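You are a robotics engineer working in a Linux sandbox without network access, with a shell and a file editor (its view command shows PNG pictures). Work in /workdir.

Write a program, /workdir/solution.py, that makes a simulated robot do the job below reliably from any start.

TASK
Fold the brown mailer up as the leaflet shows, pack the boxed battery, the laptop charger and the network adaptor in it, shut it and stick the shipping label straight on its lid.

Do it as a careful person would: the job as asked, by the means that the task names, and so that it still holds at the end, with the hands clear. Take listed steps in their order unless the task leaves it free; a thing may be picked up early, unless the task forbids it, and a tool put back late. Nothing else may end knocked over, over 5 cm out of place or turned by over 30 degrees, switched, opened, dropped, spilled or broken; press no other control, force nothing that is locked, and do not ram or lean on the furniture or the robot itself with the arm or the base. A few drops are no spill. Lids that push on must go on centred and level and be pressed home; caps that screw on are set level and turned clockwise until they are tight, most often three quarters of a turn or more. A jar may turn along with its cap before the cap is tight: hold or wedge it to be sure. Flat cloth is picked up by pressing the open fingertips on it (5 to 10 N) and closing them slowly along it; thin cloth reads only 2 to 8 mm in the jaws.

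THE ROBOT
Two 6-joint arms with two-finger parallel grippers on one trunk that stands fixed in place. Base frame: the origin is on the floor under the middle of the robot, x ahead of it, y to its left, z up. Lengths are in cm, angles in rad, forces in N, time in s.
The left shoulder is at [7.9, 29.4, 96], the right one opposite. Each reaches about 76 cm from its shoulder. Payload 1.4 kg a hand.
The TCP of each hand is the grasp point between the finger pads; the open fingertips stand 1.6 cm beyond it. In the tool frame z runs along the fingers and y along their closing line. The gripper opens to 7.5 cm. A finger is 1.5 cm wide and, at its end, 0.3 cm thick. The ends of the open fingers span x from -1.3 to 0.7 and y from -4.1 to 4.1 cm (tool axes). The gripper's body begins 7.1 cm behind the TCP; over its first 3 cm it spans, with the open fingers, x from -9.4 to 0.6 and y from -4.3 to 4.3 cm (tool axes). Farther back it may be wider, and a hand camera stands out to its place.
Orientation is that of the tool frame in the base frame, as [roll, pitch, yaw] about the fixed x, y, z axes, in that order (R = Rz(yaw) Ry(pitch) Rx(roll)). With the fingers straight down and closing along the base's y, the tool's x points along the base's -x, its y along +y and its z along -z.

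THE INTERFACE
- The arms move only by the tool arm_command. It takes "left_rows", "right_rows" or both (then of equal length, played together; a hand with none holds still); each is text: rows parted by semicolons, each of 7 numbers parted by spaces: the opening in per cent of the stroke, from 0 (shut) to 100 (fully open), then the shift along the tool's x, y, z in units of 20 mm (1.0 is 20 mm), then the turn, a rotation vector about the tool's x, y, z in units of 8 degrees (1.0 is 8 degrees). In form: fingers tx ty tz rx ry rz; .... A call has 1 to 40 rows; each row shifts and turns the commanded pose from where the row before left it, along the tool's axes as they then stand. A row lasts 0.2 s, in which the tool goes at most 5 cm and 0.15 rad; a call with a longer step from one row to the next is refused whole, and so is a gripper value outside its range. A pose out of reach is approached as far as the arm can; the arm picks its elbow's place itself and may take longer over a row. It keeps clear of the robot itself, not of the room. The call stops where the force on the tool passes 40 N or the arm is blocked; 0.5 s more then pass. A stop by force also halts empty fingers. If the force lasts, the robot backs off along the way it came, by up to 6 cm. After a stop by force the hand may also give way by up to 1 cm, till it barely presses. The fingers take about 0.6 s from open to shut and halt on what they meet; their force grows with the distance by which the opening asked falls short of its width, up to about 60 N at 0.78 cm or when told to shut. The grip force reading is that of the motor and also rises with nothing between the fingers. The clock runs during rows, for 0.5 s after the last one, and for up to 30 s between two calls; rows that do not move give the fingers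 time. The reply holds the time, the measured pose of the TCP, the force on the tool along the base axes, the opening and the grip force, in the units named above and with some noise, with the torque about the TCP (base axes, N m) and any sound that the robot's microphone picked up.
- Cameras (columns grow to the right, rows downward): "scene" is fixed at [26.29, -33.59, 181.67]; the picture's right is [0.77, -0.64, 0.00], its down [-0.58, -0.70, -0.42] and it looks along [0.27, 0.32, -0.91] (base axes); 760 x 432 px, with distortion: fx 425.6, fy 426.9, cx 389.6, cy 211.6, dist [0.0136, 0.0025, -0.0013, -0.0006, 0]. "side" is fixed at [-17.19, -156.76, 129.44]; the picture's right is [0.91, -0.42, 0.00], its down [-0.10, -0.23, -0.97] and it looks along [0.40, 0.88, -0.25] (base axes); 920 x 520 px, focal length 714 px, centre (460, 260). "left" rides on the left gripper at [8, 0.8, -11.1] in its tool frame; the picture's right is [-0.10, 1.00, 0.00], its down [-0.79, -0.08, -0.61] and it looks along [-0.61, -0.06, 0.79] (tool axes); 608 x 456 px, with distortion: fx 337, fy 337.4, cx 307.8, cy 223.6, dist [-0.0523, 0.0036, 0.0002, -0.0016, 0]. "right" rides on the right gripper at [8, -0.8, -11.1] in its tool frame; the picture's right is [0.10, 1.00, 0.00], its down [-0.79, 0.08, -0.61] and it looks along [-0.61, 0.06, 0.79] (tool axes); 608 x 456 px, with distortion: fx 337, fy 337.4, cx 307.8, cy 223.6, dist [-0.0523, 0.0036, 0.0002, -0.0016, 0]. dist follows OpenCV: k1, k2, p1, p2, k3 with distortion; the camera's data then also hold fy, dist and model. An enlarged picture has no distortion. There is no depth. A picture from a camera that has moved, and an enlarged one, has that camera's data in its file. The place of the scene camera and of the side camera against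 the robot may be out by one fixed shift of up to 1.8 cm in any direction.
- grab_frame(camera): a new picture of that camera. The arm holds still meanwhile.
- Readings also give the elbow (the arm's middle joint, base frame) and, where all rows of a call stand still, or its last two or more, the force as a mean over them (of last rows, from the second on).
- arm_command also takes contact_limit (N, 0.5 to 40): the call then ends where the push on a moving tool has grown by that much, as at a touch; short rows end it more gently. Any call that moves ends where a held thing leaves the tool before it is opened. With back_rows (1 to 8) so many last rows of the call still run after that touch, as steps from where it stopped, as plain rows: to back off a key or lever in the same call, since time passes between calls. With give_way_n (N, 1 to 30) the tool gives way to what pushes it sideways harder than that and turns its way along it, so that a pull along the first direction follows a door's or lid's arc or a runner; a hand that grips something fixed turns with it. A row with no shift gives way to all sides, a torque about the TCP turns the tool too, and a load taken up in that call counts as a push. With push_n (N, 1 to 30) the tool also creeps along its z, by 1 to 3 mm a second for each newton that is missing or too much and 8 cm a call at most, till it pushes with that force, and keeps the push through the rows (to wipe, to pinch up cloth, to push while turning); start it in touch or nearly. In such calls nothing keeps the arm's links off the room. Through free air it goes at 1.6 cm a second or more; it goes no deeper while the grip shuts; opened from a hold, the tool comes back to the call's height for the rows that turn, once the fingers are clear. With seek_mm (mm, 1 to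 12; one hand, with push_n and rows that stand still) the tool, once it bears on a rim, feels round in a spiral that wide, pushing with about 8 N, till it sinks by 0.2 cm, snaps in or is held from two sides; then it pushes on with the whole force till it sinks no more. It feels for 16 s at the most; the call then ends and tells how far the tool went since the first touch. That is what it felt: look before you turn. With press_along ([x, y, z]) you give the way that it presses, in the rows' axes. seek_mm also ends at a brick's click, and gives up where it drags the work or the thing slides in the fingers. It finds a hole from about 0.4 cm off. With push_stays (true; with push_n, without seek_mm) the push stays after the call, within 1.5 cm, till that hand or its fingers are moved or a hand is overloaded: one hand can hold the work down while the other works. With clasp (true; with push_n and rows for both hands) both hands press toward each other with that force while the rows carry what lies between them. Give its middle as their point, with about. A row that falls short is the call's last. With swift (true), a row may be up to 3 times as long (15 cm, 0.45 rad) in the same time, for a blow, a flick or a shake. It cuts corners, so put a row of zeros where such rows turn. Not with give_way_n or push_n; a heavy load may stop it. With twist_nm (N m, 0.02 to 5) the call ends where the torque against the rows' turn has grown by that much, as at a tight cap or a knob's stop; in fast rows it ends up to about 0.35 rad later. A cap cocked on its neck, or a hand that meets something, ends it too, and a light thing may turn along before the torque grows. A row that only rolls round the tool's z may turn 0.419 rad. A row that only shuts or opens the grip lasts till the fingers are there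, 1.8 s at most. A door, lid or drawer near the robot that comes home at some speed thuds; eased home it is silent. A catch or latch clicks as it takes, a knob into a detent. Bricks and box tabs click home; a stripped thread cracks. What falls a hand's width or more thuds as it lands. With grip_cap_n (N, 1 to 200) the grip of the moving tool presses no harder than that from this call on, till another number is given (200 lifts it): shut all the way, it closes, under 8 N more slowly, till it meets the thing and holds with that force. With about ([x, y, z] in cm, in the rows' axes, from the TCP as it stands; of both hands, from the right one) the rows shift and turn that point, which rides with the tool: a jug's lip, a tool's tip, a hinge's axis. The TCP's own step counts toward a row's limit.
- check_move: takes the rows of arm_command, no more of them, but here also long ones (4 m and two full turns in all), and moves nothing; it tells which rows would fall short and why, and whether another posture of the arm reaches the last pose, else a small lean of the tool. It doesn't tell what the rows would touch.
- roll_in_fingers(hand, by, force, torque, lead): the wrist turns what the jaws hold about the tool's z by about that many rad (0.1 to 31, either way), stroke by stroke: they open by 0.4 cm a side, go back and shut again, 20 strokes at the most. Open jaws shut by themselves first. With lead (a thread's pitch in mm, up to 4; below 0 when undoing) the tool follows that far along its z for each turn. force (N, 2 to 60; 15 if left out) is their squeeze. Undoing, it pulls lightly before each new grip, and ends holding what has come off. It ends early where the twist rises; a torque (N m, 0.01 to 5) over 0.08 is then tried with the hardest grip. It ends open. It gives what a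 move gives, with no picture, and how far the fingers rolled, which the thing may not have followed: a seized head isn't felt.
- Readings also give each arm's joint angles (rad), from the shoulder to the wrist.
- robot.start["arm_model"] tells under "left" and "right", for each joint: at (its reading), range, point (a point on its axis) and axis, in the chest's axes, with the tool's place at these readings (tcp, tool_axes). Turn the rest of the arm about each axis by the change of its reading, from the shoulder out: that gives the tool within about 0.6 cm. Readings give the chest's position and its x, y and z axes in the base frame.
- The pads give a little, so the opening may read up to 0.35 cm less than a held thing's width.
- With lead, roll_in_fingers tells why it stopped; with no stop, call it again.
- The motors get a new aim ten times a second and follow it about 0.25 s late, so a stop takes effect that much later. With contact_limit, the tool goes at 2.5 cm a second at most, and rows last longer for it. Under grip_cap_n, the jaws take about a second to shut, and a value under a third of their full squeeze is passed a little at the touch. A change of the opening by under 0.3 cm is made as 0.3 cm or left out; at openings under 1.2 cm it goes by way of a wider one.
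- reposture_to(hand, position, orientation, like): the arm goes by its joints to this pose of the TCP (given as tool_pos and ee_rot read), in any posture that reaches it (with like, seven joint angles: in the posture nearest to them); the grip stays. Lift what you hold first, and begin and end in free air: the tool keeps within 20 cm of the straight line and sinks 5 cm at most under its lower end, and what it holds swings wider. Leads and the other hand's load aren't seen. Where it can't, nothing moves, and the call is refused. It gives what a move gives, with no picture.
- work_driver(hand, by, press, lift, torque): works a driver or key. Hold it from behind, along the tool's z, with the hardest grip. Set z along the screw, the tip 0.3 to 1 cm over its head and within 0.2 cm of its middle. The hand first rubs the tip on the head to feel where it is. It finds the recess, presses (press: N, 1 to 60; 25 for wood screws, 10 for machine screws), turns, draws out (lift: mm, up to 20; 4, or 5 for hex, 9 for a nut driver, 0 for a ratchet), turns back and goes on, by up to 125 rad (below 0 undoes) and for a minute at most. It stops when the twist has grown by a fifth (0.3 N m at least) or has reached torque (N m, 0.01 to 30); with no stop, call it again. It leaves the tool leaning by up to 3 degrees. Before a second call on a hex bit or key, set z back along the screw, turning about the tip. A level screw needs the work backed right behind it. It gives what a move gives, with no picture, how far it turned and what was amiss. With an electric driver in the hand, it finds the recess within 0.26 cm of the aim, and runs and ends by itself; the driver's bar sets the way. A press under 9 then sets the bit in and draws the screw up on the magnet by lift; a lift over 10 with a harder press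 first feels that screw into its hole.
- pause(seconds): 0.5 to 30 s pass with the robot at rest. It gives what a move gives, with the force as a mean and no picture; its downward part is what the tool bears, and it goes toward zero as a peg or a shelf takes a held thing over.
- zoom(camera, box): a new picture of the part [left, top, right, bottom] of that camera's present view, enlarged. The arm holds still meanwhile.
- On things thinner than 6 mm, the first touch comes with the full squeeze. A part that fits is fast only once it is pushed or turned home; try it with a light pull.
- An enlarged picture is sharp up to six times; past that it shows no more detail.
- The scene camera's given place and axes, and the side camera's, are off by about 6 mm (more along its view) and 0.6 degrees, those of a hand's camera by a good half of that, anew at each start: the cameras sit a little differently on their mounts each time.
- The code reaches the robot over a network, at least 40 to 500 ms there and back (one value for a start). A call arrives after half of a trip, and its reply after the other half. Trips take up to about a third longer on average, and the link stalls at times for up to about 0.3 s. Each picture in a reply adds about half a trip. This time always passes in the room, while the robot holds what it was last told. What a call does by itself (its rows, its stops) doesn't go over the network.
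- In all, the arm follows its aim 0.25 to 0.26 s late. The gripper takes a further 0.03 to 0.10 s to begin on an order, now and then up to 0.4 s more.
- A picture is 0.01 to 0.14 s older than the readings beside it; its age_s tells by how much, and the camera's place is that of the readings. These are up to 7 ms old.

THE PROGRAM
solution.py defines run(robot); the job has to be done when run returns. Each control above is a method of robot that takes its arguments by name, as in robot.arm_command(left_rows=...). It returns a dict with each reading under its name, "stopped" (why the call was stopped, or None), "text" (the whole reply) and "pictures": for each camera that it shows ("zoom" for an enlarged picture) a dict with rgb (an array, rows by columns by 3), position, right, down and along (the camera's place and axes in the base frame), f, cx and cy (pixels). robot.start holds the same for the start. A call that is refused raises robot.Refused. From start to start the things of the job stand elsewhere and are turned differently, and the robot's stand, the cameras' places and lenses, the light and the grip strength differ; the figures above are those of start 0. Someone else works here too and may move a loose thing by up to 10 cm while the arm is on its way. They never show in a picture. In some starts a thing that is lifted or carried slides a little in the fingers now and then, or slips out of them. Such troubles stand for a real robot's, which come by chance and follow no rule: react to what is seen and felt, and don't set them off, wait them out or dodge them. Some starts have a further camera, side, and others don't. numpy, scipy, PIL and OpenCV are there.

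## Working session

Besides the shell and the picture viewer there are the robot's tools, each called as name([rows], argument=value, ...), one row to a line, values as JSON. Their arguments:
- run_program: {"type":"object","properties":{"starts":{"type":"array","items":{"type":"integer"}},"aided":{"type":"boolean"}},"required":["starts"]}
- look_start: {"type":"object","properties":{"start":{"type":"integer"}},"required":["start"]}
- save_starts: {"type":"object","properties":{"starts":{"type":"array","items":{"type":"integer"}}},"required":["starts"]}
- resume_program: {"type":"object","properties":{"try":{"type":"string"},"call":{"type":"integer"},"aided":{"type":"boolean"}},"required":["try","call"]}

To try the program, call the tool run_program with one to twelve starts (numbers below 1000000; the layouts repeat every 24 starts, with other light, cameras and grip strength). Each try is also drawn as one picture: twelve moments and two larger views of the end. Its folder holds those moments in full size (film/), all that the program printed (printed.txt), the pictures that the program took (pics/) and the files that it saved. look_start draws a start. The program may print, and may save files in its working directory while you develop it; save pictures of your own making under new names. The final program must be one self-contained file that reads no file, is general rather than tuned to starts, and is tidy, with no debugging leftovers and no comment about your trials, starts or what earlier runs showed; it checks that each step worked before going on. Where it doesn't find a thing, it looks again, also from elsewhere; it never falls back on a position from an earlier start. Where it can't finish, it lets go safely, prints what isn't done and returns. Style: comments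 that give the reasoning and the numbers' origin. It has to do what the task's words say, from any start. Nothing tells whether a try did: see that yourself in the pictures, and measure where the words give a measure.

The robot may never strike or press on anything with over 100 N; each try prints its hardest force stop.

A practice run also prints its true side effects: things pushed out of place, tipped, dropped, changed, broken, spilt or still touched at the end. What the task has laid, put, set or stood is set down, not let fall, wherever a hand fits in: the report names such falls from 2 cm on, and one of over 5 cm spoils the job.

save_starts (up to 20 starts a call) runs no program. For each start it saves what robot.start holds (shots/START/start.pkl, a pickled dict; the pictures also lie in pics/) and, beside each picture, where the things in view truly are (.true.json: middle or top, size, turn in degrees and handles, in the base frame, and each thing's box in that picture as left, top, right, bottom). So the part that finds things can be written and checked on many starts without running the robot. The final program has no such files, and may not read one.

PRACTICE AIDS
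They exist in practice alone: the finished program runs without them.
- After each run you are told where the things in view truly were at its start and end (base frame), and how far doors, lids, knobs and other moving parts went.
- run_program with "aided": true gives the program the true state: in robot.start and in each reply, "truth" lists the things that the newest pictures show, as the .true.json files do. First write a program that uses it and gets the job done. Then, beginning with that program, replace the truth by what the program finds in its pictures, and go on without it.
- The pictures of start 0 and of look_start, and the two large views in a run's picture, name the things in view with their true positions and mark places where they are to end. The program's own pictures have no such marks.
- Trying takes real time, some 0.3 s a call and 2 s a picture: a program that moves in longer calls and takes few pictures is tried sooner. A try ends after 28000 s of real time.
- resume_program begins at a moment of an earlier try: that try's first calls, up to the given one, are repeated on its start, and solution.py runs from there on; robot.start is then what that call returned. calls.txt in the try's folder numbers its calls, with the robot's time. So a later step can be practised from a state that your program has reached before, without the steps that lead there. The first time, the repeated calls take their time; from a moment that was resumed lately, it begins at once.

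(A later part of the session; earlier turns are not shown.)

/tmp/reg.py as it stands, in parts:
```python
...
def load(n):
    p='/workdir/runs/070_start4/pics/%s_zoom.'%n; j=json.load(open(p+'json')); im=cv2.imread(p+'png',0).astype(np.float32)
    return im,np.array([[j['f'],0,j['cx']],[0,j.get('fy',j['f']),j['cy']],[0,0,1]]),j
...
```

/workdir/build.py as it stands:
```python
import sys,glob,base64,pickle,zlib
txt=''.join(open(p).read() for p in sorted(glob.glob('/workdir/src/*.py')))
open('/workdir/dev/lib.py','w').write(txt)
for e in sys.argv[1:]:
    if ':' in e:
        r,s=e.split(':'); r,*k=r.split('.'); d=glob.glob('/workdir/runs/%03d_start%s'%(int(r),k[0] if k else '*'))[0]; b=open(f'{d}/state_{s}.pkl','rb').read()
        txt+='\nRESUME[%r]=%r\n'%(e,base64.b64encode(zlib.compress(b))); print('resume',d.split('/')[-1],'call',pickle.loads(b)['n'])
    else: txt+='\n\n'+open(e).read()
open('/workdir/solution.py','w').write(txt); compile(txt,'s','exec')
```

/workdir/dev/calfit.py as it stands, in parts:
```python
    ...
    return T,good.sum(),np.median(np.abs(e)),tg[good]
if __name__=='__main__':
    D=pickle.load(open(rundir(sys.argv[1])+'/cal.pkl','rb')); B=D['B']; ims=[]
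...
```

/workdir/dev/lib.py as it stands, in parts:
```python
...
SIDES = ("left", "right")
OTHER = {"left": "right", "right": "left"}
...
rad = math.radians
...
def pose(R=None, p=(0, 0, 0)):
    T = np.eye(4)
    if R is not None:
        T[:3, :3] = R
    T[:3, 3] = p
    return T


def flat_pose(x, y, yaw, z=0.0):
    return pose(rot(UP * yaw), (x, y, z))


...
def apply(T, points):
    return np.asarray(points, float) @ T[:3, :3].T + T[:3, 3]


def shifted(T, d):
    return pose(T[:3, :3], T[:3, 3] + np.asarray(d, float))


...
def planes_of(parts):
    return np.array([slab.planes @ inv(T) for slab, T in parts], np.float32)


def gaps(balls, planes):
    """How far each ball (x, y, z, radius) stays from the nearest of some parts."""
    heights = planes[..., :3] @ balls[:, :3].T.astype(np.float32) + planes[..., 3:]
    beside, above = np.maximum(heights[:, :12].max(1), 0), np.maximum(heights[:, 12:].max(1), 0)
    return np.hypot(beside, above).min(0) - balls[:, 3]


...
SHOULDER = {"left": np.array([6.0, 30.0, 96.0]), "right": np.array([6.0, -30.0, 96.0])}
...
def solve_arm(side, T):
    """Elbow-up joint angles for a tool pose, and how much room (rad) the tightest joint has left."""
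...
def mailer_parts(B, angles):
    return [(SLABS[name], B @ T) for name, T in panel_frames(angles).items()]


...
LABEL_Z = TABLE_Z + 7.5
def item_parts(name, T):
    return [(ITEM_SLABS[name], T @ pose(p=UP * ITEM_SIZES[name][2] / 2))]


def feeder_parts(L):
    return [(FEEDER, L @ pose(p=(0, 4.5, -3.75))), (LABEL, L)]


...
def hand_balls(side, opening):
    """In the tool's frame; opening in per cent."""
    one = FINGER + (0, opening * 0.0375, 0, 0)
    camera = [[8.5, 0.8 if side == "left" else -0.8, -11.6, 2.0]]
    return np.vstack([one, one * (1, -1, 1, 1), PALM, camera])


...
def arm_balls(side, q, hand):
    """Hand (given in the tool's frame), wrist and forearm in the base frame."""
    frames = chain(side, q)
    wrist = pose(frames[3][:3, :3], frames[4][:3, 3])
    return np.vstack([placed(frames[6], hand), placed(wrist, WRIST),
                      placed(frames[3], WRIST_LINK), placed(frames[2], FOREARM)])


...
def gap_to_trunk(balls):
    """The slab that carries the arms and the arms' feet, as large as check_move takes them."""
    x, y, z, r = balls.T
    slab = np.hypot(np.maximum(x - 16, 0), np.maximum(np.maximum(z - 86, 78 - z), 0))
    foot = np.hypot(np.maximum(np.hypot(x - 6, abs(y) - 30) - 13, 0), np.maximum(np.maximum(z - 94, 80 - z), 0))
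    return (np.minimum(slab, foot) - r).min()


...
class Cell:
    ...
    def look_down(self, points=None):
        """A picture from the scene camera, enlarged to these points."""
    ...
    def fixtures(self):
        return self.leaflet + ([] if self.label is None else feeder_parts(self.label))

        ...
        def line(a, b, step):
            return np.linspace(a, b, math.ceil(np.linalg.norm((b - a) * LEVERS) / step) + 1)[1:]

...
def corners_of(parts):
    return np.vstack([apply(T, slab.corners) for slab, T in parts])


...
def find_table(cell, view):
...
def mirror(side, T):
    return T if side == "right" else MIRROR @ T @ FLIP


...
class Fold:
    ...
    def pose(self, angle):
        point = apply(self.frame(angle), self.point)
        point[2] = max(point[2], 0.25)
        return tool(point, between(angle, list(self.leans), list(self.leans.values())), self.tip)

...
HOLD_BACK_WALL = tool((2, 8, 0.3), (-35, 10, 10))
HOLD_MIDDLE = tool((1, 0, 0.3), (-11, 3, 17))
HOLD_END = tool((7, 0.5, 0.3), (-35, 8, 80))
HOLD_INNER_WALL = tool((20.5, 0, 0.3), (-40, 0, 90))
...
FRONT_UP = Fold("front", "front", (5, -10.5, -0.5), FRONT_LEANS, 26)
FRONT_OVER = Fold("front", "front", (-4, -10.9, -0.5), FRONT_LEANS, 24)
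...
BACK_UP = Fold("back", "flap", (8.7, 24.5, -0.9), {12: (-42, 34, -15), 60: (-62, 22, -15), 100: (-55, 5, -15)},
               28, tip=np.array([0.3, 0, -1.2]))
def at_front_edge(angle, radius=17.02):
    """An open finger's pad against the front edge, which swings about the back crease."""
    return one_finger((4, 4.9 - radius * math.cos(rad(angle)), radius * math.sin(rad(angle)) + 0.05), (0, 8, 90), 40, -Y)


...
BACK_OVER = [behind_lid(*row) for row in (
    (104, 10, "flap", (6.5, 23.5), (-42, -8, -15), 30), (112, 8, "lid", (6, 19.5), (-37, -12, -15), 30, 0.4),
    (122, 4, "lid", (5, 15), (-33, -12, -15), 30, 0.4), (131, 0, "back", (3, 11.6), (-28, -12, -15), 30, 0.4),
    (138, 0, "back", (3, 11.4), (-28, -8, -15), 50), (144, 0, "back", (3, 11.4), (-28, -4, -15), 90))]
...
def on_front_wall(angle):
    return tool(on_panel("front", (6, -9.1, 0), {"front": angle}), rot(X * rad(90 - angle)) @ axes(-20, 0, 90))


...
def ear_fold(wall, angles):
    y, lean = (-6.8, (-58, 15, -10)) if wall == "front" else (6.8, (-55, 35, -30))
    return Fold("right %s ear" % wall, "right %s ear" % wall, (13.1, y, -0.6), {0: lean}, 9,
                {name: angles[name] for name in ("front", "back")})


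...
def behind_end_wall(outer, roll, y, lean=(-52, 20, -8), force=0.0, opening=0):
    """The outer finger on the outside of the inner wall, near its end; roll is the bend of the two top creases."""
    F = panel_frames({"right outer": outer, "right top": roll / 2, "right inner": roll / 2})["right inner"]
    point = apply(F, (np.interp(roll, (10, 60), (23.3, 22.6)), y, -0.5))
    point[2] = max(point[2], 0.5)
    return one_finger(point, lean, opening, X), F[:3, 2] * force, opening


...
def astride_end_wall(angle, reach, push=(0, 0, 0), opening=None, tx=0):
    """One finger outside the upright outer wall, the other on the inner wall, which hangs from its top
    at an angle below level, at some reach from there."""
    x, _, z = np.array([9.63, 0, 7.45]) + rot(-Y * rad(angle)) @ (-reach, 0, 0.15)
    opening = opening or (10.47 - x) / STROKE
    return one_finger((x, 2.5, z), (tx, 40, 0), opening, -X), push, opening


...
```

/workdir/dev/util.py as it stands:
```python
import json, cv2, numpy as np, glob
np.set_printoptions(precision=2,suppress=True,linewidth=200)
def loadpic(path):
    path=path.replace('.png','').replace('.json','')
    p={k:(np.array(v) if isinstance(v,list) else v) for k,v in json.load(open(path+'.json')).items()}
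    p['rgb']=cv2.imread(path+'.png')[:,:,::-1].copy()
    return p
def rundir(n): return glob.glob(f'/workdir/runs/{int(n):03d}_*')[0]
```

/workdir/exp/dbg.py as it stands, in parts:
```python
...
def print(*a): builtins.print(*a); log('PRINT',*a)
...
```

View /workdir/start0/pics/000_scene.png

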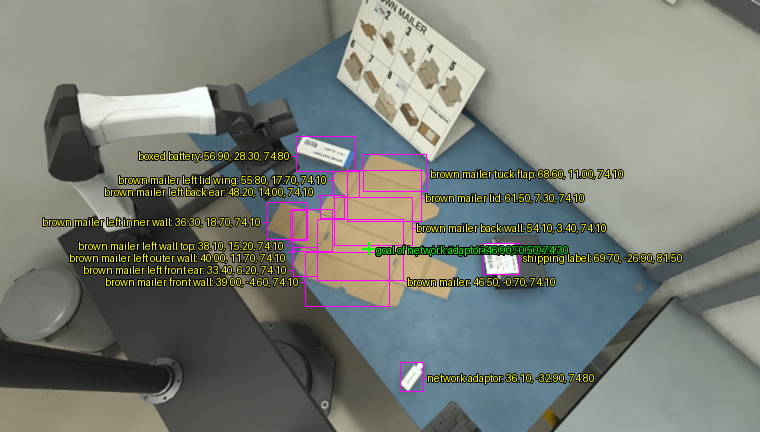

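```bash
cd /workdir; cat /tmp/t1.py | head -50; cat dev/tops.py; ls shots/0 shots/0/pics; python3 -c "
import json;d=json.load(open('shots/0/pics/000_scene.true.json'));print(type(d)); 
for t in (d if isinstance(d,list) else d.get('things',d)): print(str(t)[:300])"; ls shots
```

```text
from util import *; from lib import *; import time,pickle
def T_(k):
    T={}
    for c in ('scene','side','left','right'):
        for t in json.load(open(f'/workdir/shots/{k}/pics/000_{c}.true.json'))['things']: T.setdefault(t['name'],t)
    return T
class F: pass
for k in range(24):
    r=F(); r.start=pickle.load(open(f'/workdir/shots/{k}/start.pkl','rb')); r.grab_frame=lambda camera:r.start
    t0=time.time(); c=Cell(r); v=c.look_down(); find_table(c,v); c.B=find_blank(v); survey(c,v,ITEM_SIZES); T=T_(k); s=''
    for n,X,m in (('brown mailer',c.B,360),('shipping label',c.label,360),('boxed battery',c.items.get('battery'),180),('laptop charger',c.items.get('charger'),180),('network adaptor',c.items.get('adaptor'),180)):
        s+=' |      --       ' if X is None else ' | %4.1f %4.1f %4.0f'%(*(X[:2,3]-T[n]['centre'][:2]),(np.degrees(yaw_of(X))-T[n]['yaw']+m/2)%m-m/2)
    print('%2d'%k,s,np.round(c.table),np.round([c.leaflet[0][0].outline.min(0)]) if c.leaflet else None,'%.1f'%(time.time()-t0))
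import sys; sys.path.insert(0,'/workdir/dev')
from util import *; from lib import *
S=3.6
def top(v,z=74):
    xs=np.arange(95,5,-1/S); ys=np.arange(65,-65,-1/S)
    P=np.stack(np.broadcast_arrays(xs[:,None],ys[None,:],z),-1).astype(float)
    uv=v.project(P).astype(np.float32)
    return cv2.remap(v.rgb,uv[...,0],uv[...,1],cv2.INTER_LINEAR)[:,:,::-1].copy()
px=lambda P: np.round(np.stack([(65-P[...,1])*S,(95-P[...,0])*S],-1)).astype(np.int32)
ims=[]
for k in range(24):
    im=top(View(loadpic(f'shots/{k}/pics/000_scene.png')))
    B=pose(rot(UP*rad(-90)),[42,0,74])
    for n,(p,_,_,o) in PANELS.items():
        cv2.polylines(im,[px(apply(B,np.c_[o,np.zeros(len(o))]))],True,(0,0,255),1)
    cv2.putText(im,str(k),(5,20),0,.7,(0,255,255),2); ims.append(im)
for h in (0,1):
    cv2.imwrite(f'pics/tops{h}.png',np.vstack([np.hstack(ims[h*12+i:h*12+i+4]) for i in (0,4,8)]))
shots/0:
pics
start.pkl

shots/0/pics:
000_left.json
000_left.png
000_left.true.json
000_right.json
000_right.png
000_right.true.json
000_scene.json
000_scene.png
000_scene.true.json
000_side.json
000_side.png
000_side.true.json
<class 'dict'>
{'name': 'brown mailer', 'centre': [46.5, -0.7, 74.1], 'size': [20.6, 9.8, 0.3], 'yaw': -62.0, 'tilt': 0, 'foot_top_z': [74.0, 74.3], 'box': [317, 219, 403, 280]}
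{'name': 'boxed battery', 'centre': [56.9, 28.3, 74.8], 'size': [16.4, 5.6, 1.7], 'yaw': 120.0, 'tilt': 0, 'foot_top_z': [74.0, 75.7], 'box': [296, 136, 355, 171]}
{'name': 'brown mailer inside', 'top': [46.9, -0.5, 74.3], 'size': [16.2, 7.1], 'yaw': -62.0}
{'name': 'laptop charger', 'centre': [38.5, 41.2, 75.1], 'size': [9.2, 4.4, 2.3], 'yaw': -105.0, 'tilt': 0, 'foot_top_z': [74.0, 76.3]}
{'name': 'network adaptor', 'centre': [36.1, -32.9, 74.8], 'size': [6.6, 2.6, 1.6], 'yaw': 10.0, 'tilt': 0, 'foot_top_z': [74.0, 75.6], 'box': [400, 362, 423, 391]}
{'name': 'shipping label', 'centre': [69.7, -26.9, 81.5], 'size': [7.6, 7.6, 0.0], 'yaw': -128.0, 'tilt': 0, 'foot_top_z': [81.5, 81.6], 'box': [483, 243, 519, 274]}
{'name': 'brown mailer left inner wall', 'centre': [36.3, 18.7, 74.1], 'handles': [[34.9, 21.2, 74.1]], 'moves': 'turns', 'axis': [0.88, 0.47, 0.0], 'pivot': [37.9, 15.5, 74.1], 'now': 0.0, 'shut_open': [90.0, 0.0], 'box': [267, 202, 306, 239]}
{'name': 'brown mailer left wall top', 'centre': [38.1, 15.2, 74.1], 'moves': 'turns', 'axis': [0.88, 0.47, 0.0], 'pivot': [38.3, 14.9, 74.1], 'now': 0.0, 'shut_open': [90.0, 0.0], 'box': [290, 210, 307, 240]}
{'name': 'brown mailer left outer wall', 'centre': [40.0, 11.7, 74.1], 'moves': 'turns', 'axis': [0.88, 0.47, 0.0], 'pivot': [41.7, 8.5, 74.1], 'now': -0.0, 'shut_open': [90.0, 0.0], 'box': [292, 209, 332, 251]}
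{'name': 'brown mailer left front ear', 'centre': [33.4, 6.2, 74.1], 'handles': [[33.0, 7.7, 74.1]], 'moves': 'turns', 'axis': [0.88, 0.47, 0.0], 'pivot': [34.2, 4.1, 74.1], 'now': -0.0, 'shut_open': [90.0, 0.0], 'box': [293, 247, 317, 276]}
{'name': 'brown mailer left back ear', 'centre': [48.2, 14.0, 74.1], 'handles': [[47.2, 15.2, 74.1]], 'moves': 'turns', 'axis': [0.88, 0.47, 0.0], 'pivot': [49.5, 12.2, 74.1], 'now': 0.0, 'shut_open': [90.0, 0.0], 'box': [320, 195, 344, 218]}
{'name': 'brown mailer left lid wing', 'centre': [55.8, 17.7, 74.1], 'handles': [[55.2, 20.7, 74.1]], 'moves': 'turns', 'axis': [0.88, 0.47, 0.0], 'pivot': [57.0, 15.3, 74.1], 'now': 0.0, 'shut_open': [90.0, 0.0], 'box': [333, 171, 359, 197]}
{'name': 'brown mailer front wall', 'centre': [39.0, -4.6, 74.1], 'moves': 'turns', 'axis': [-0.47, 0.88, 0.0], 'pivot': [42.2, -2.9, 74.1], 'now': -0.0, 'shut_open': [90.0, 0.0], 'box': [305, 252, 389, 306]}
{'name': 'brown mailer back wall', 'centre': [54.1, 3.4, 74.1], 'moves': 'turns', 'axis': [0.47, -0.88, 0.0], 'pivot': [50.8, 1.6, 74.1], 'now': -0.0, 'shut_open': [90.0, 0.0], 'box': [334, 197, 412, 245]}
{'name': 'brown mailer lid', 'centre': [61.5, 7.3, 74.1], 'moves': 'turns', 'axis': [0.47, -0.88, 0.0], 'pivot': [57.3, 5.1, 74.1], 'now': -0.0, 'shut_open': [90.0, 0.0], 'box': [347, 170, 421, 221]}
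{'name': 'brown mailer tuck flap', 'centre': [68.6, 11.0, 74.1], 'handles': [[70.8, 12.2, 74.1]], 'moves': 'turns', 'axis': [0.47, -0.88, 0.0], 'pivot': [65.7, 9.5, 74.1], 'now': -0.0, 'shut_open': [90.0, 0.0], 'box': [363, 154, 426, 191]}
0
1
10
11
12
13
14
15
16
17
18
19
2
20
21
22
23
3
4
5
6
7
8
9
```

```bash
cd /workdir; cat > dev/layouts.py <<'E'
from util import *; from lib import *; import pickle
def truths(k):
    T={}
    for c in ('scene','side','left','right'):
        for t in json.load(open(f'/workdir/shots/{k}/pics/000_{c}.true.json'))['things']: T.setdefault(t['name'],t)
    return T
class F: pass
def cell_of(k):
    """a Cell with true poses, arms at home"""
    r=F(); r.start=pickle.load(open(f'/workdir/shots/{k}/start.pkl','rb')); r.grab_frame=lambda camera:r.start
    c=Cell(r); v=c.look_down(); find_table(c,v); T=truths(k); P=lambda n,z=74.: flat_pose(*T[n]['centre'][:2],rad(T[n]['yaw']),z)
    c.B=P('brown mailer'); c.label=P('shipping label',LABEL_Z)
    c.items={a:P(b) for a,b in (('battery','boxed battery'),('charger','laptop charger'),('adaptor','network adaptor')) if b in T}
    c.v=v; return c
S=3.0
px=lambda P: np.round(np.stack([(66-P[...,1])*S,(100-P[...,0])*S],-1)).astype(np.int32)
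def canvas(c,k):
    im=np.full((int(92*S),int(132*S),3),255,np.uint8); x0,x1,y0,y1=c.table
    cv2.fillConvexPoly(im,px(np.array([(x0,y0),(x1,y0),(x1,y1),(x0,y1)])),(235,215,195))
    for x in range(20,100,10): cv2.line(im,tuple(px(np.array([x,66]))),tuple(px(np.array([x,-66]))),(200,200,200),1)
    for y in range(-60,61,20): cv2.line(im,tuple(px(np.array([0,y]))),tuple(px(np.array([100,y]))),(200,200,200),1)
    for s in SIDES: cv2.circle(im,tuple(px(SHOULDER[s])),int(49*S),(0,160,0),1)
    cv2.putText(im,str(k),(5,20),0,.7,(0,0,0),2); return im
def draw(im,parts,col,fill=True):
    for s,T in parts:
        o=px(apply(T,np.c_[s.outline,np.zeros(len(s.outline))]))
        cv2.fillConvexPoly(im,o,col) if fill else cv2.polylines(im,[o],True,col,1)
def scene(c,k):
    im=canvas(c,k); draw(im,mailer_parts(c.B,{}),(90,150,200)); draw(im,c.leaflet,(160,160,160)); draw(im,feeder_parts(c.label)[:1],(40,40,40)); draw(im,feeder_parts(c.label)[1:],(255,255,255))
    for n,T in c.items.items(): draw(im,item_parts(n,T),{'battery':(255,80,0),'charger':(0,0,0),'adaptor':(0,0,255)}[n])
    return im
def sheet(ims,name,cols=4):
    while len(ims)%cols: ims.append(ims[0]*0)
    cv2.imwrite(f'/workdir/pics/{name}.png',np.vstack([np.hstack(ims[i:i+cols]) for i in range(0,len(ims),cols)]))
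if __name__=='__main__':
    sheet([scene(cell_of(k),k) for k in range(24)],'lay')
E
python3 build.py; dev/py dev/layouts.py
```

```text
(no output)
```

View /workdir/pics/lay.png

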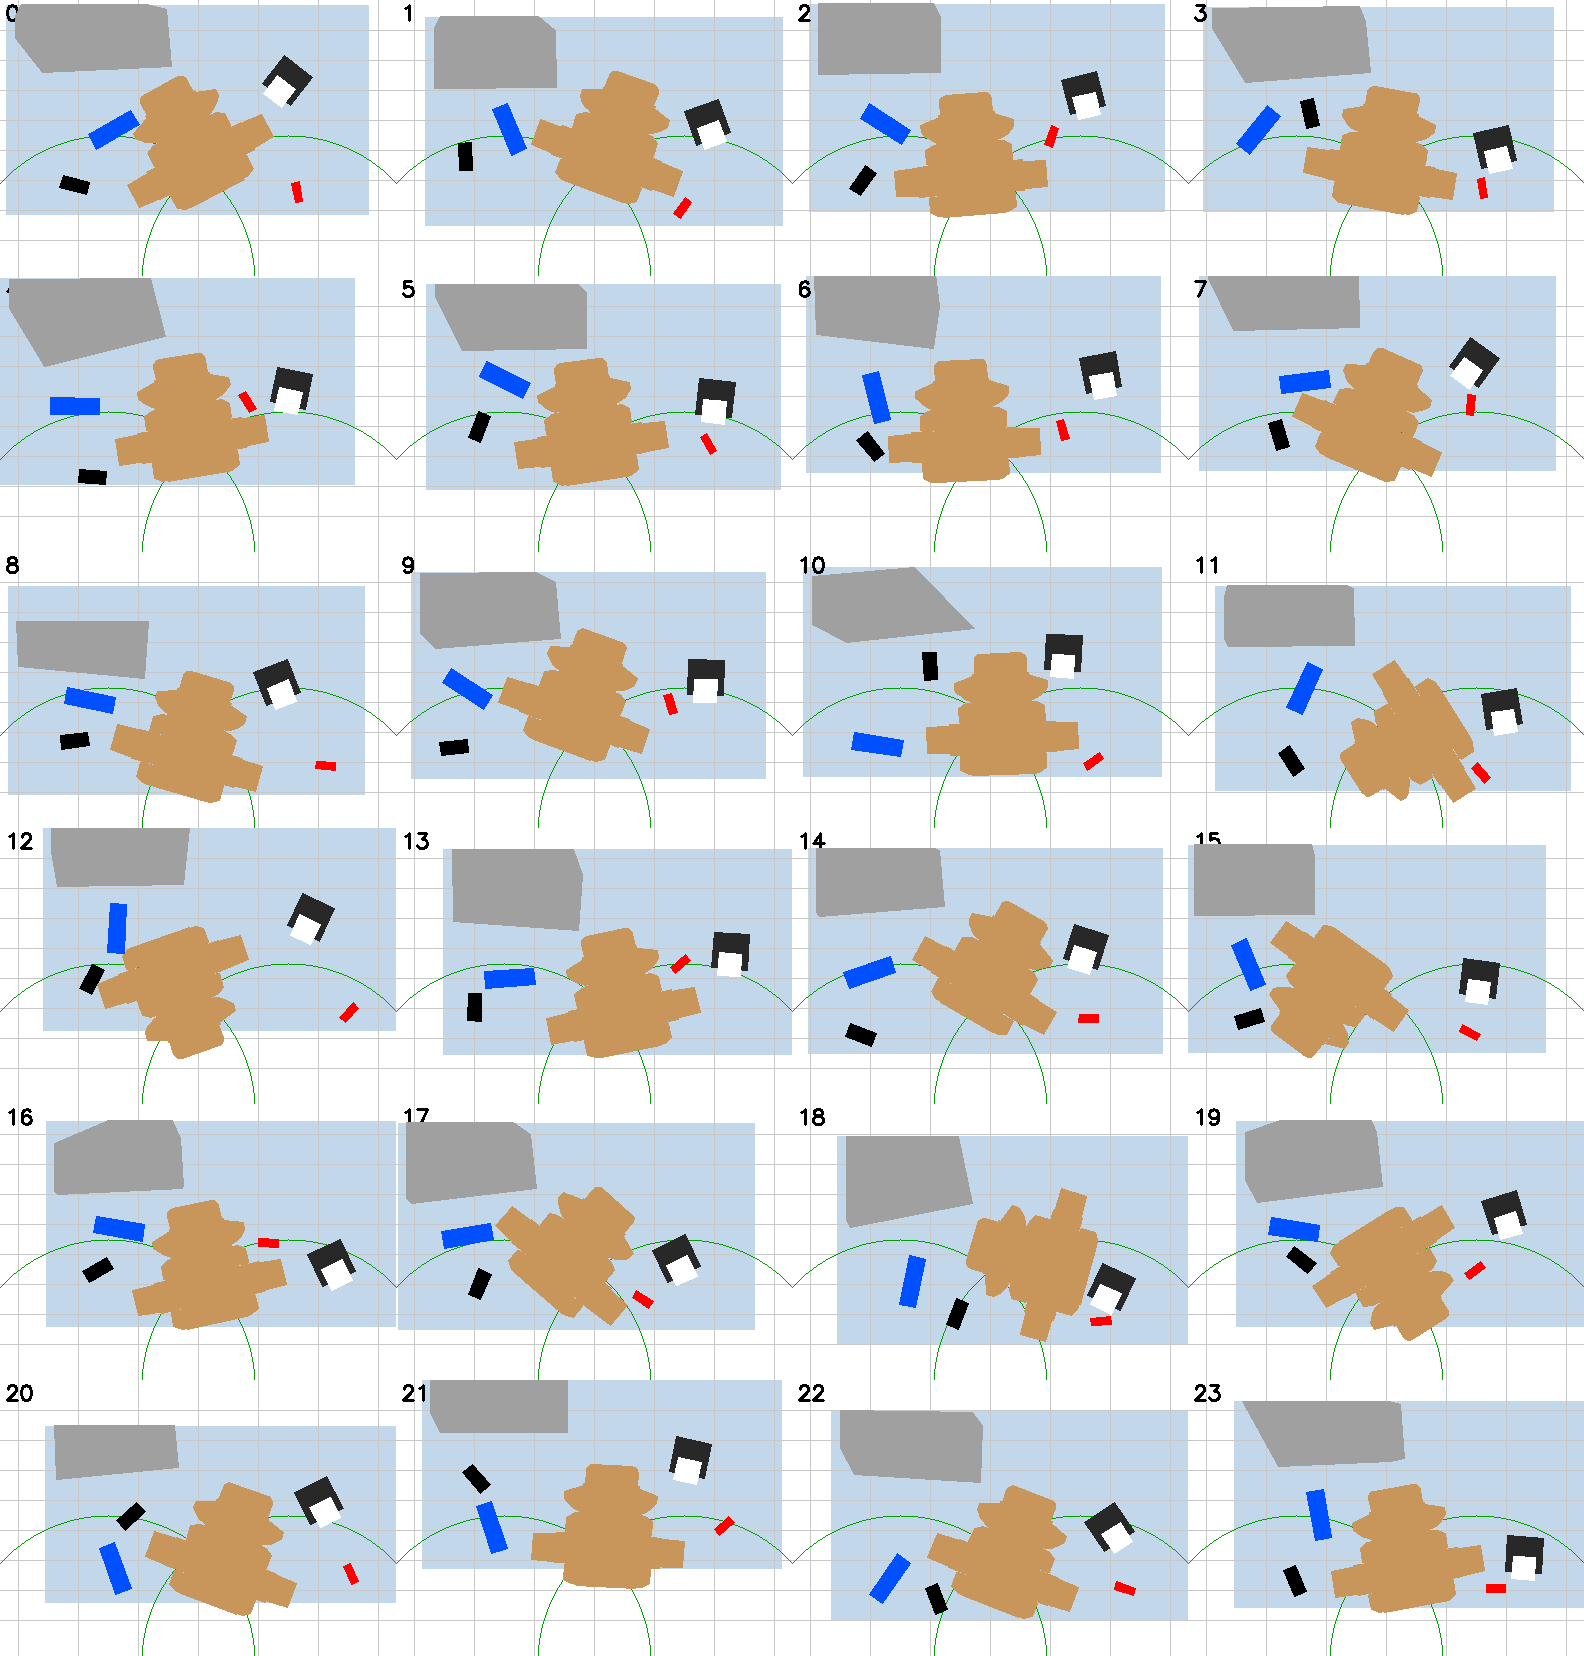

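```bash
cd /workdir; cat > /tmp/wp.py <<'E'
from layouts import *; import time
W={'walls':[at_front_edge(0,17.9),FRONT_UP.pose(0),shifted(BACK_UP.pose(9),X*4),BACK_UP.pose(35),FRONT_OVER.pose(20),BACK_OVER[-1][0]],
'hold':[HOLD_BACK_WALL,HOLD_MIDDLE,HOLD_END,HOLD_INNER_WALL],
'ends':[on_front_wall(88),shifted(ear_fold('front',dict(front=88,back=80)).pose(-25),(3,0,1)),shifted(ear_fold('back',dict(front=88,back=80)).pose(-25),(3,0,1)),
  shifted(behind_end_wall(0,0,-2)[0],X*3.5),shifted(behind_end_wall(12,0,.8,(-52,28,-8))[0],X*3),astride_end_wall(90,5)[0]]}
hand=hand_balls('right',0)
cands=[(x,y,a) for x in (36,38,40,42) for y in range(-8,17,2) for a in range(-115,-64,5)]
import pickle,os
tab={}
for c_ in cands:
    B=flat_pose(c_[0],c_[1],rad(c_[2]),74)
    for s in SIDES:
        for g,L in W.items():
            sol=[solve_arm(s,B@mirror(s,T)) for T in L]; balls=[arm_balls(s,q,hand) for q,_ in sol]
            tab[c_,s,g]=(np.array([r for _,r in sol])*15,np.array([gap_to_trunk(b) for b in balls]),np.vstack(balls))
for k in range(24):
    c=cell_of(k); pl=planes_of(c.fixtures()); res=[]
    for c_ in cands:
        if c_[0]-5.5<c.table[0]-.6: continue
        B=flat_pose(c_[0],c_[1],rad(c_[2]),74)
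        for w in SIDES:
            use=[(w,'walls'),(OTHER[w],'hold'),('left','ends'),('right','ends')]
            room=min(tab[c_,s,g][0].min() for s,g in use); tr=min(tab[c_,s,g][1].min() for s,g in use)
            if room<.5 or tr<-3: continue
            b=np.vstack([tab[c_,s,g][2] for s,g in use]); b=b[b[:,2]-b[:,3]<105]
            gp=gaps(b,pl).min(); cr=corners_of(mailer_parts(B,{})); gb=gaps(np.c_[cr,np.zeros(len(cr))],pl).min()
            res.append((round(min(room,tr+3,gp,gb,3),1),c_,w[0],round(room,1),round(tr,1),round(float(gp),1),round(float(gb),1)))
    res.sort(key=lambda r:(-r[0],abs(r[1][2]+90)+abs(r[1][1])))
    print(k,' '.join(str(v) for v in res[0]) if res else None,'|',' '.join(str(v) for v in next((r for r in res if r[2]=='l'),[None])))
E
time dev/py /tmp/wp.py
```

```text
0 3 (40, 0, -90) l 7.8 1.2 7.1 9.8 | 3 (40, 0, -90) l 7.8 1.2 7.1 9.8
1 3 (40, 0, -90) r 7.8 1.2 3.0 4.1 | 2.5 (38, 0, -90) l 7.6 -0.4 2.5 5.0
2 3 (40, 0, -90) l 7.8 1.2 5.6 8.4 | 3 (40, 0, -90) l 7.8 1.2 5.6 8.4
3 2.3 (40, 10, -90) r 2.4 1.2 2.3 6.7 | 2.1 (38, 6, -95) l 3.2 -0.4 2.1 8.8
4 3 (40, 0, -90) l 7.8 1.2 3.9 7.8 | 3 (40, 0, -90) l 7.8 1.2 3.9 7.8
5 3 (40, 0, -90) l 7.8 1.2 4.3 7.7 | 3 (40, 0, -90) l 7.8 1.2 4.3 7.7
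6 3 (40, 0, -90) l 7.8 1.2 5.4 11.6 | 3 (40, 0, -90) l 7.8 1.2 5.4 11.6
7 3 (42, 0, -90) l 4.7 2.7 7.1 8.8 | 3 (42, 0, -90) l 4.7 2.7 7.1 8.8
8 1.0 (36, 6, -90) r 4.2 -2.0 1.2 2.8 | -0.0 (36, -8, -95) l 4.3 -2.0 -0.0 0.0
9 3 (40, 4, -90) r 5.7 1.1 3.8 3.3 | 2.5 (38, 0, -90) l 7.6 -0.4 2.5 5.6
10 3 (40, 0, -85) l 6.3 0.8 4.1 3.9 | 3 (40, 0, -85) l 6.3 0.8 4.1 3.9
11 2.1 (38, 10, -90) r 2.1 -0.4 2.6 2.6 | 1.0 (36, 8, -90) l 2.6 -2.0 2.4 4.7
12 3 (40, 0, -90) l 7.8 1.2 10.8 13.2 | 3 (40, 0, -90) l 7.8 1.2 10.8 13.2
13 3 (42, -6, -95) r 6.3 0.9 3.6 4.1 | 1.0 (36, 8, -90) l 2.6 -2.0 1.0 2.3
14 3.0 (40, 4, -90) l 5.8 1.1 3.0 6.1 | 3.0 (40, 4, -90) l 5.8 1.1 3.0 6.1
15 0.9 (36, 8, -95) l 1.6 -2.1 1.4 7.5 | 0.9 (36, 8, -95) l 1.6 -2.1 1.4 7.5
16 3 (40, 8, -90) r 3.5 1.2 4.5 3.3 | 2.3 (38, 8, -90) l 3.1 -0.7 2.6 5.3
17 0.6 (36, 10, -95) l 0.6 -2.2 0.6 7.8 | 0.6 (36, 10, -95) l 0.6 -2.2 0.6 7.8
18 1.0 (36, 10, -80) r 1.6 -2.0 1.2 1.2 | 0.6 (36, 8, -75) l 3.3 -2.4 0.8 1.4
19 3 (40, 0, -90) r 7.8 1.2 6.7 3.6 | 2.4 (38, -2, -85) l 5.2 -0.6 3.7 6.2
20 3 (40, -4, -90) r 5.8 1.0 3.3 3.2 | 2.4 (38, -2, -85) l 5.2 -0.6 2.5 5.3
21 None | None
22 1.6 (42, -2, -105) r 4.1 -1.4 2.7 2.1 | 1.0 (36, 10, -90) l 1.4 -2.0 1.0 1.7
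23 3 (40, 8, -90) r 3.5 1.2 3.7 4.1 | 2.3 (38, 8, -90) l 3.1 -0.7 3.5 6.1
real	0m9.447s
user	0m9.230s
sys	0m0.309s
```

```bash
cd /workdir; python3 - <<'E'
import json,numpy as np
for k in range(24):
    d=json.load(open(f'shots/{k}/pics/000_scene.json')); p=np.array(d['position']); v=np.array([42,0,78])-p
    print(k,p.round(),'off-vertical %.0f az %.0f'%(np.degrees(np.arccos(-v[2]/np.linalg.norm(v))),np.degrees(np.arctan2(v[1],v[0]))),'px/cm %.1f'%(d['f']/np.linalg.norm(v)),end=' | ' if k%2==0 else '\n')
E
ls runs | tail -20 | tr '\n' ' '; ls runs/08*/pics | head -40 | tr '\n' ' '
```

```text
0 [ 26. -34. 182.] off-vertical 20 az 65 px/cm 3.9 | 1 [  0. -25. 215.] off-vertical 20 az 31 px/cm 4.0
2 [ 14.   2. 188.] off-vertical 14 az -3 px/cm 4.9 | 3 [ 46.  -3. 184.] off-vertical 3 az 137 px/cm 3.4
4 [ 11.  -9. 215.] off-vertical 13 az 17 px/cm 4.2 | 5 [ 18. -14. 178.] off-vertical 16 az 31 px/cm 4.2
6 [ 29.  11. 191.] off-vertical 9 az -40 px/cm 4.7 | 7 [ 30.   0. 180.] off-vertical 7 az -0 px/cm 4.0
8 [ 68. -38. 219.] off-vertical 18 az 125 px/cm 3.9 | 9 [ 55. -13. 185.] off-vertical 10 az 135 px/cm 3.4
10 [ 75. -43. 167.] off-vertical 31 az 127 px/cm 4.2 | 11 [ 20.  -6. 190.] off-vertical 12 az 16 px/cm 4.4
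12 [  9.  24. 219.] off-vertical 16 az -36 px/cm 4.0 | 13 [  1. -10. 221.] off-vertical 16 az 14 px/cm 3.9
14 [ 20.   1. 184.] off-vertical 12 az -2 px/cm 5.4 | 15 [ 39.  19. 192.] off-vertical 10 az -82 px/cm 3.8
16 [ 58.  -3. 188.] off-vertical 8 az 170 px/cm 3.4 | 17 [ 26. -11. 184.] off-vertical 10 az 36 px/cm 3.0
18 [ -9. -11. 213.] off-vertical 21 az 12 px/cm 4.0 | 19 [ 24.  -8. 182.] off-vertical 11 az 25 px/cm 4.4
20 [ 64. -13. 187.] off-vertical 13 az 151 px/cm 4.4 | 21 [ 20.  -6. 185.] off-vertical 12 az 15 px/cm 4.1
22 [ 40. -14. 222.] off-vertical 6 az 83 px/cm 3.3 | 23 [  4. -42. 211.] off-vertical 23 az 48 px/cm 3.4
080_start4 081_start4 082_start4 083_start4 084_start2 084_start5 084_start6 084_start9 085_start4 086_start4 087_start4 088_start4 089_start4 090_start4 091_start4 092_start4 093_start0 093_start12 093_start2 093_start9 runs/080_start4/pics: 000_left.json 000_left.png 000_right.json 000_right.png 000_scene.json 000_scene.png 000_side.json 000_side.png 001_scene.json 001_scene.png 005_zoom.json 005_zoom.png 007_zoom.json 007_zoom.png 009_zoom.json 009_zoom.png 012_zoom.json 012_zoom.png 014_zoom.json 014_zoom.png 017_zoom.json 017_zoom.png 019_zoom.json 019_zoom.png 022_zoom.json 022_zoom.png 024_zoom.json 024_zoom.png 027_zoom.json 027_zoom.png 029_zoom.json 029_zoom.png 032_zoom.json 032_zoom.png 034_zoom.json 034_zoom.png 037_zoom.json 037_zoom.png 039_zoom.json 
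```

```bash
cd /workdir; df -h . | tail -1; du -sh runs; ls runs/093_start0 runs/093_start0/pics | head -60 | tr '\n' ' '; head -12 runs/093_start0/calls.txt | cut -c1-150; python3 -c "
import json;d=json.load(open('runs/093_start0/pics/'+sorted(f for f in __import__('os').listdir('runs/093_start0/pics') if 'zoom.json' in f)[0]));print(d)"
```

```text
/dev/vda        252G  2.3G   79G   3% /
747M	runs
runs/093_start0: calls.txt film film.png log.txt pics printed.txt solution.py state_cal.pkl state_drag.pkl state_items.pkl  runs/093_start0/pics: 000_left.json 000_left.png 000_right.json 000_right.png 000_scene.json 000_scene.png 000_side.json 000_side.png 003_scene.json 003_scene.png 004_zoom.json 004_zoom.png 008_left.json 008_left.png 012_left.json 012_left.png 015_left.json 015_left.png 019_left.json 019_left.png 023_left.json 023_left.png 027_left.json 027_left.png 031_left.json 031_left.png 034_left.json 034_left.png 039_right.json 039_right.png 043_right.json 043_right.png 047_right.json 047_right.png 051_right.json 051_right.png 055_right.json 055_right.png 059_right.json 059_right.png 063_right.json 063_right.png 066_right.json 066_right.png 069_zoom.json 069_zoom.png 073_scene.json 1 1.9 s arm_command
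2 4.8 s arm_command
3 4.8 s grab_frame
4 5.3 s zoom
5 8.8 s arm_command
6 10.0 s pause
7 10.1 s grab_frame
8 14.1 s arm_command
9 15.1 s pause
10 15.2 s grab_frame
11 18.2 s arm_command
12 19.3 s pause
{'position': [26.29, -33.59, 181.67], 'right': [0.7659, -0.6429, 0.0], 'down': [-0.5849, -0.6968, -0.4152], 'along': [0.267, 0.318, -0.9097], 'f': 1108.1, 'cx': 448.5, 'cy': 164.3, 'age_s': 0.026}
```

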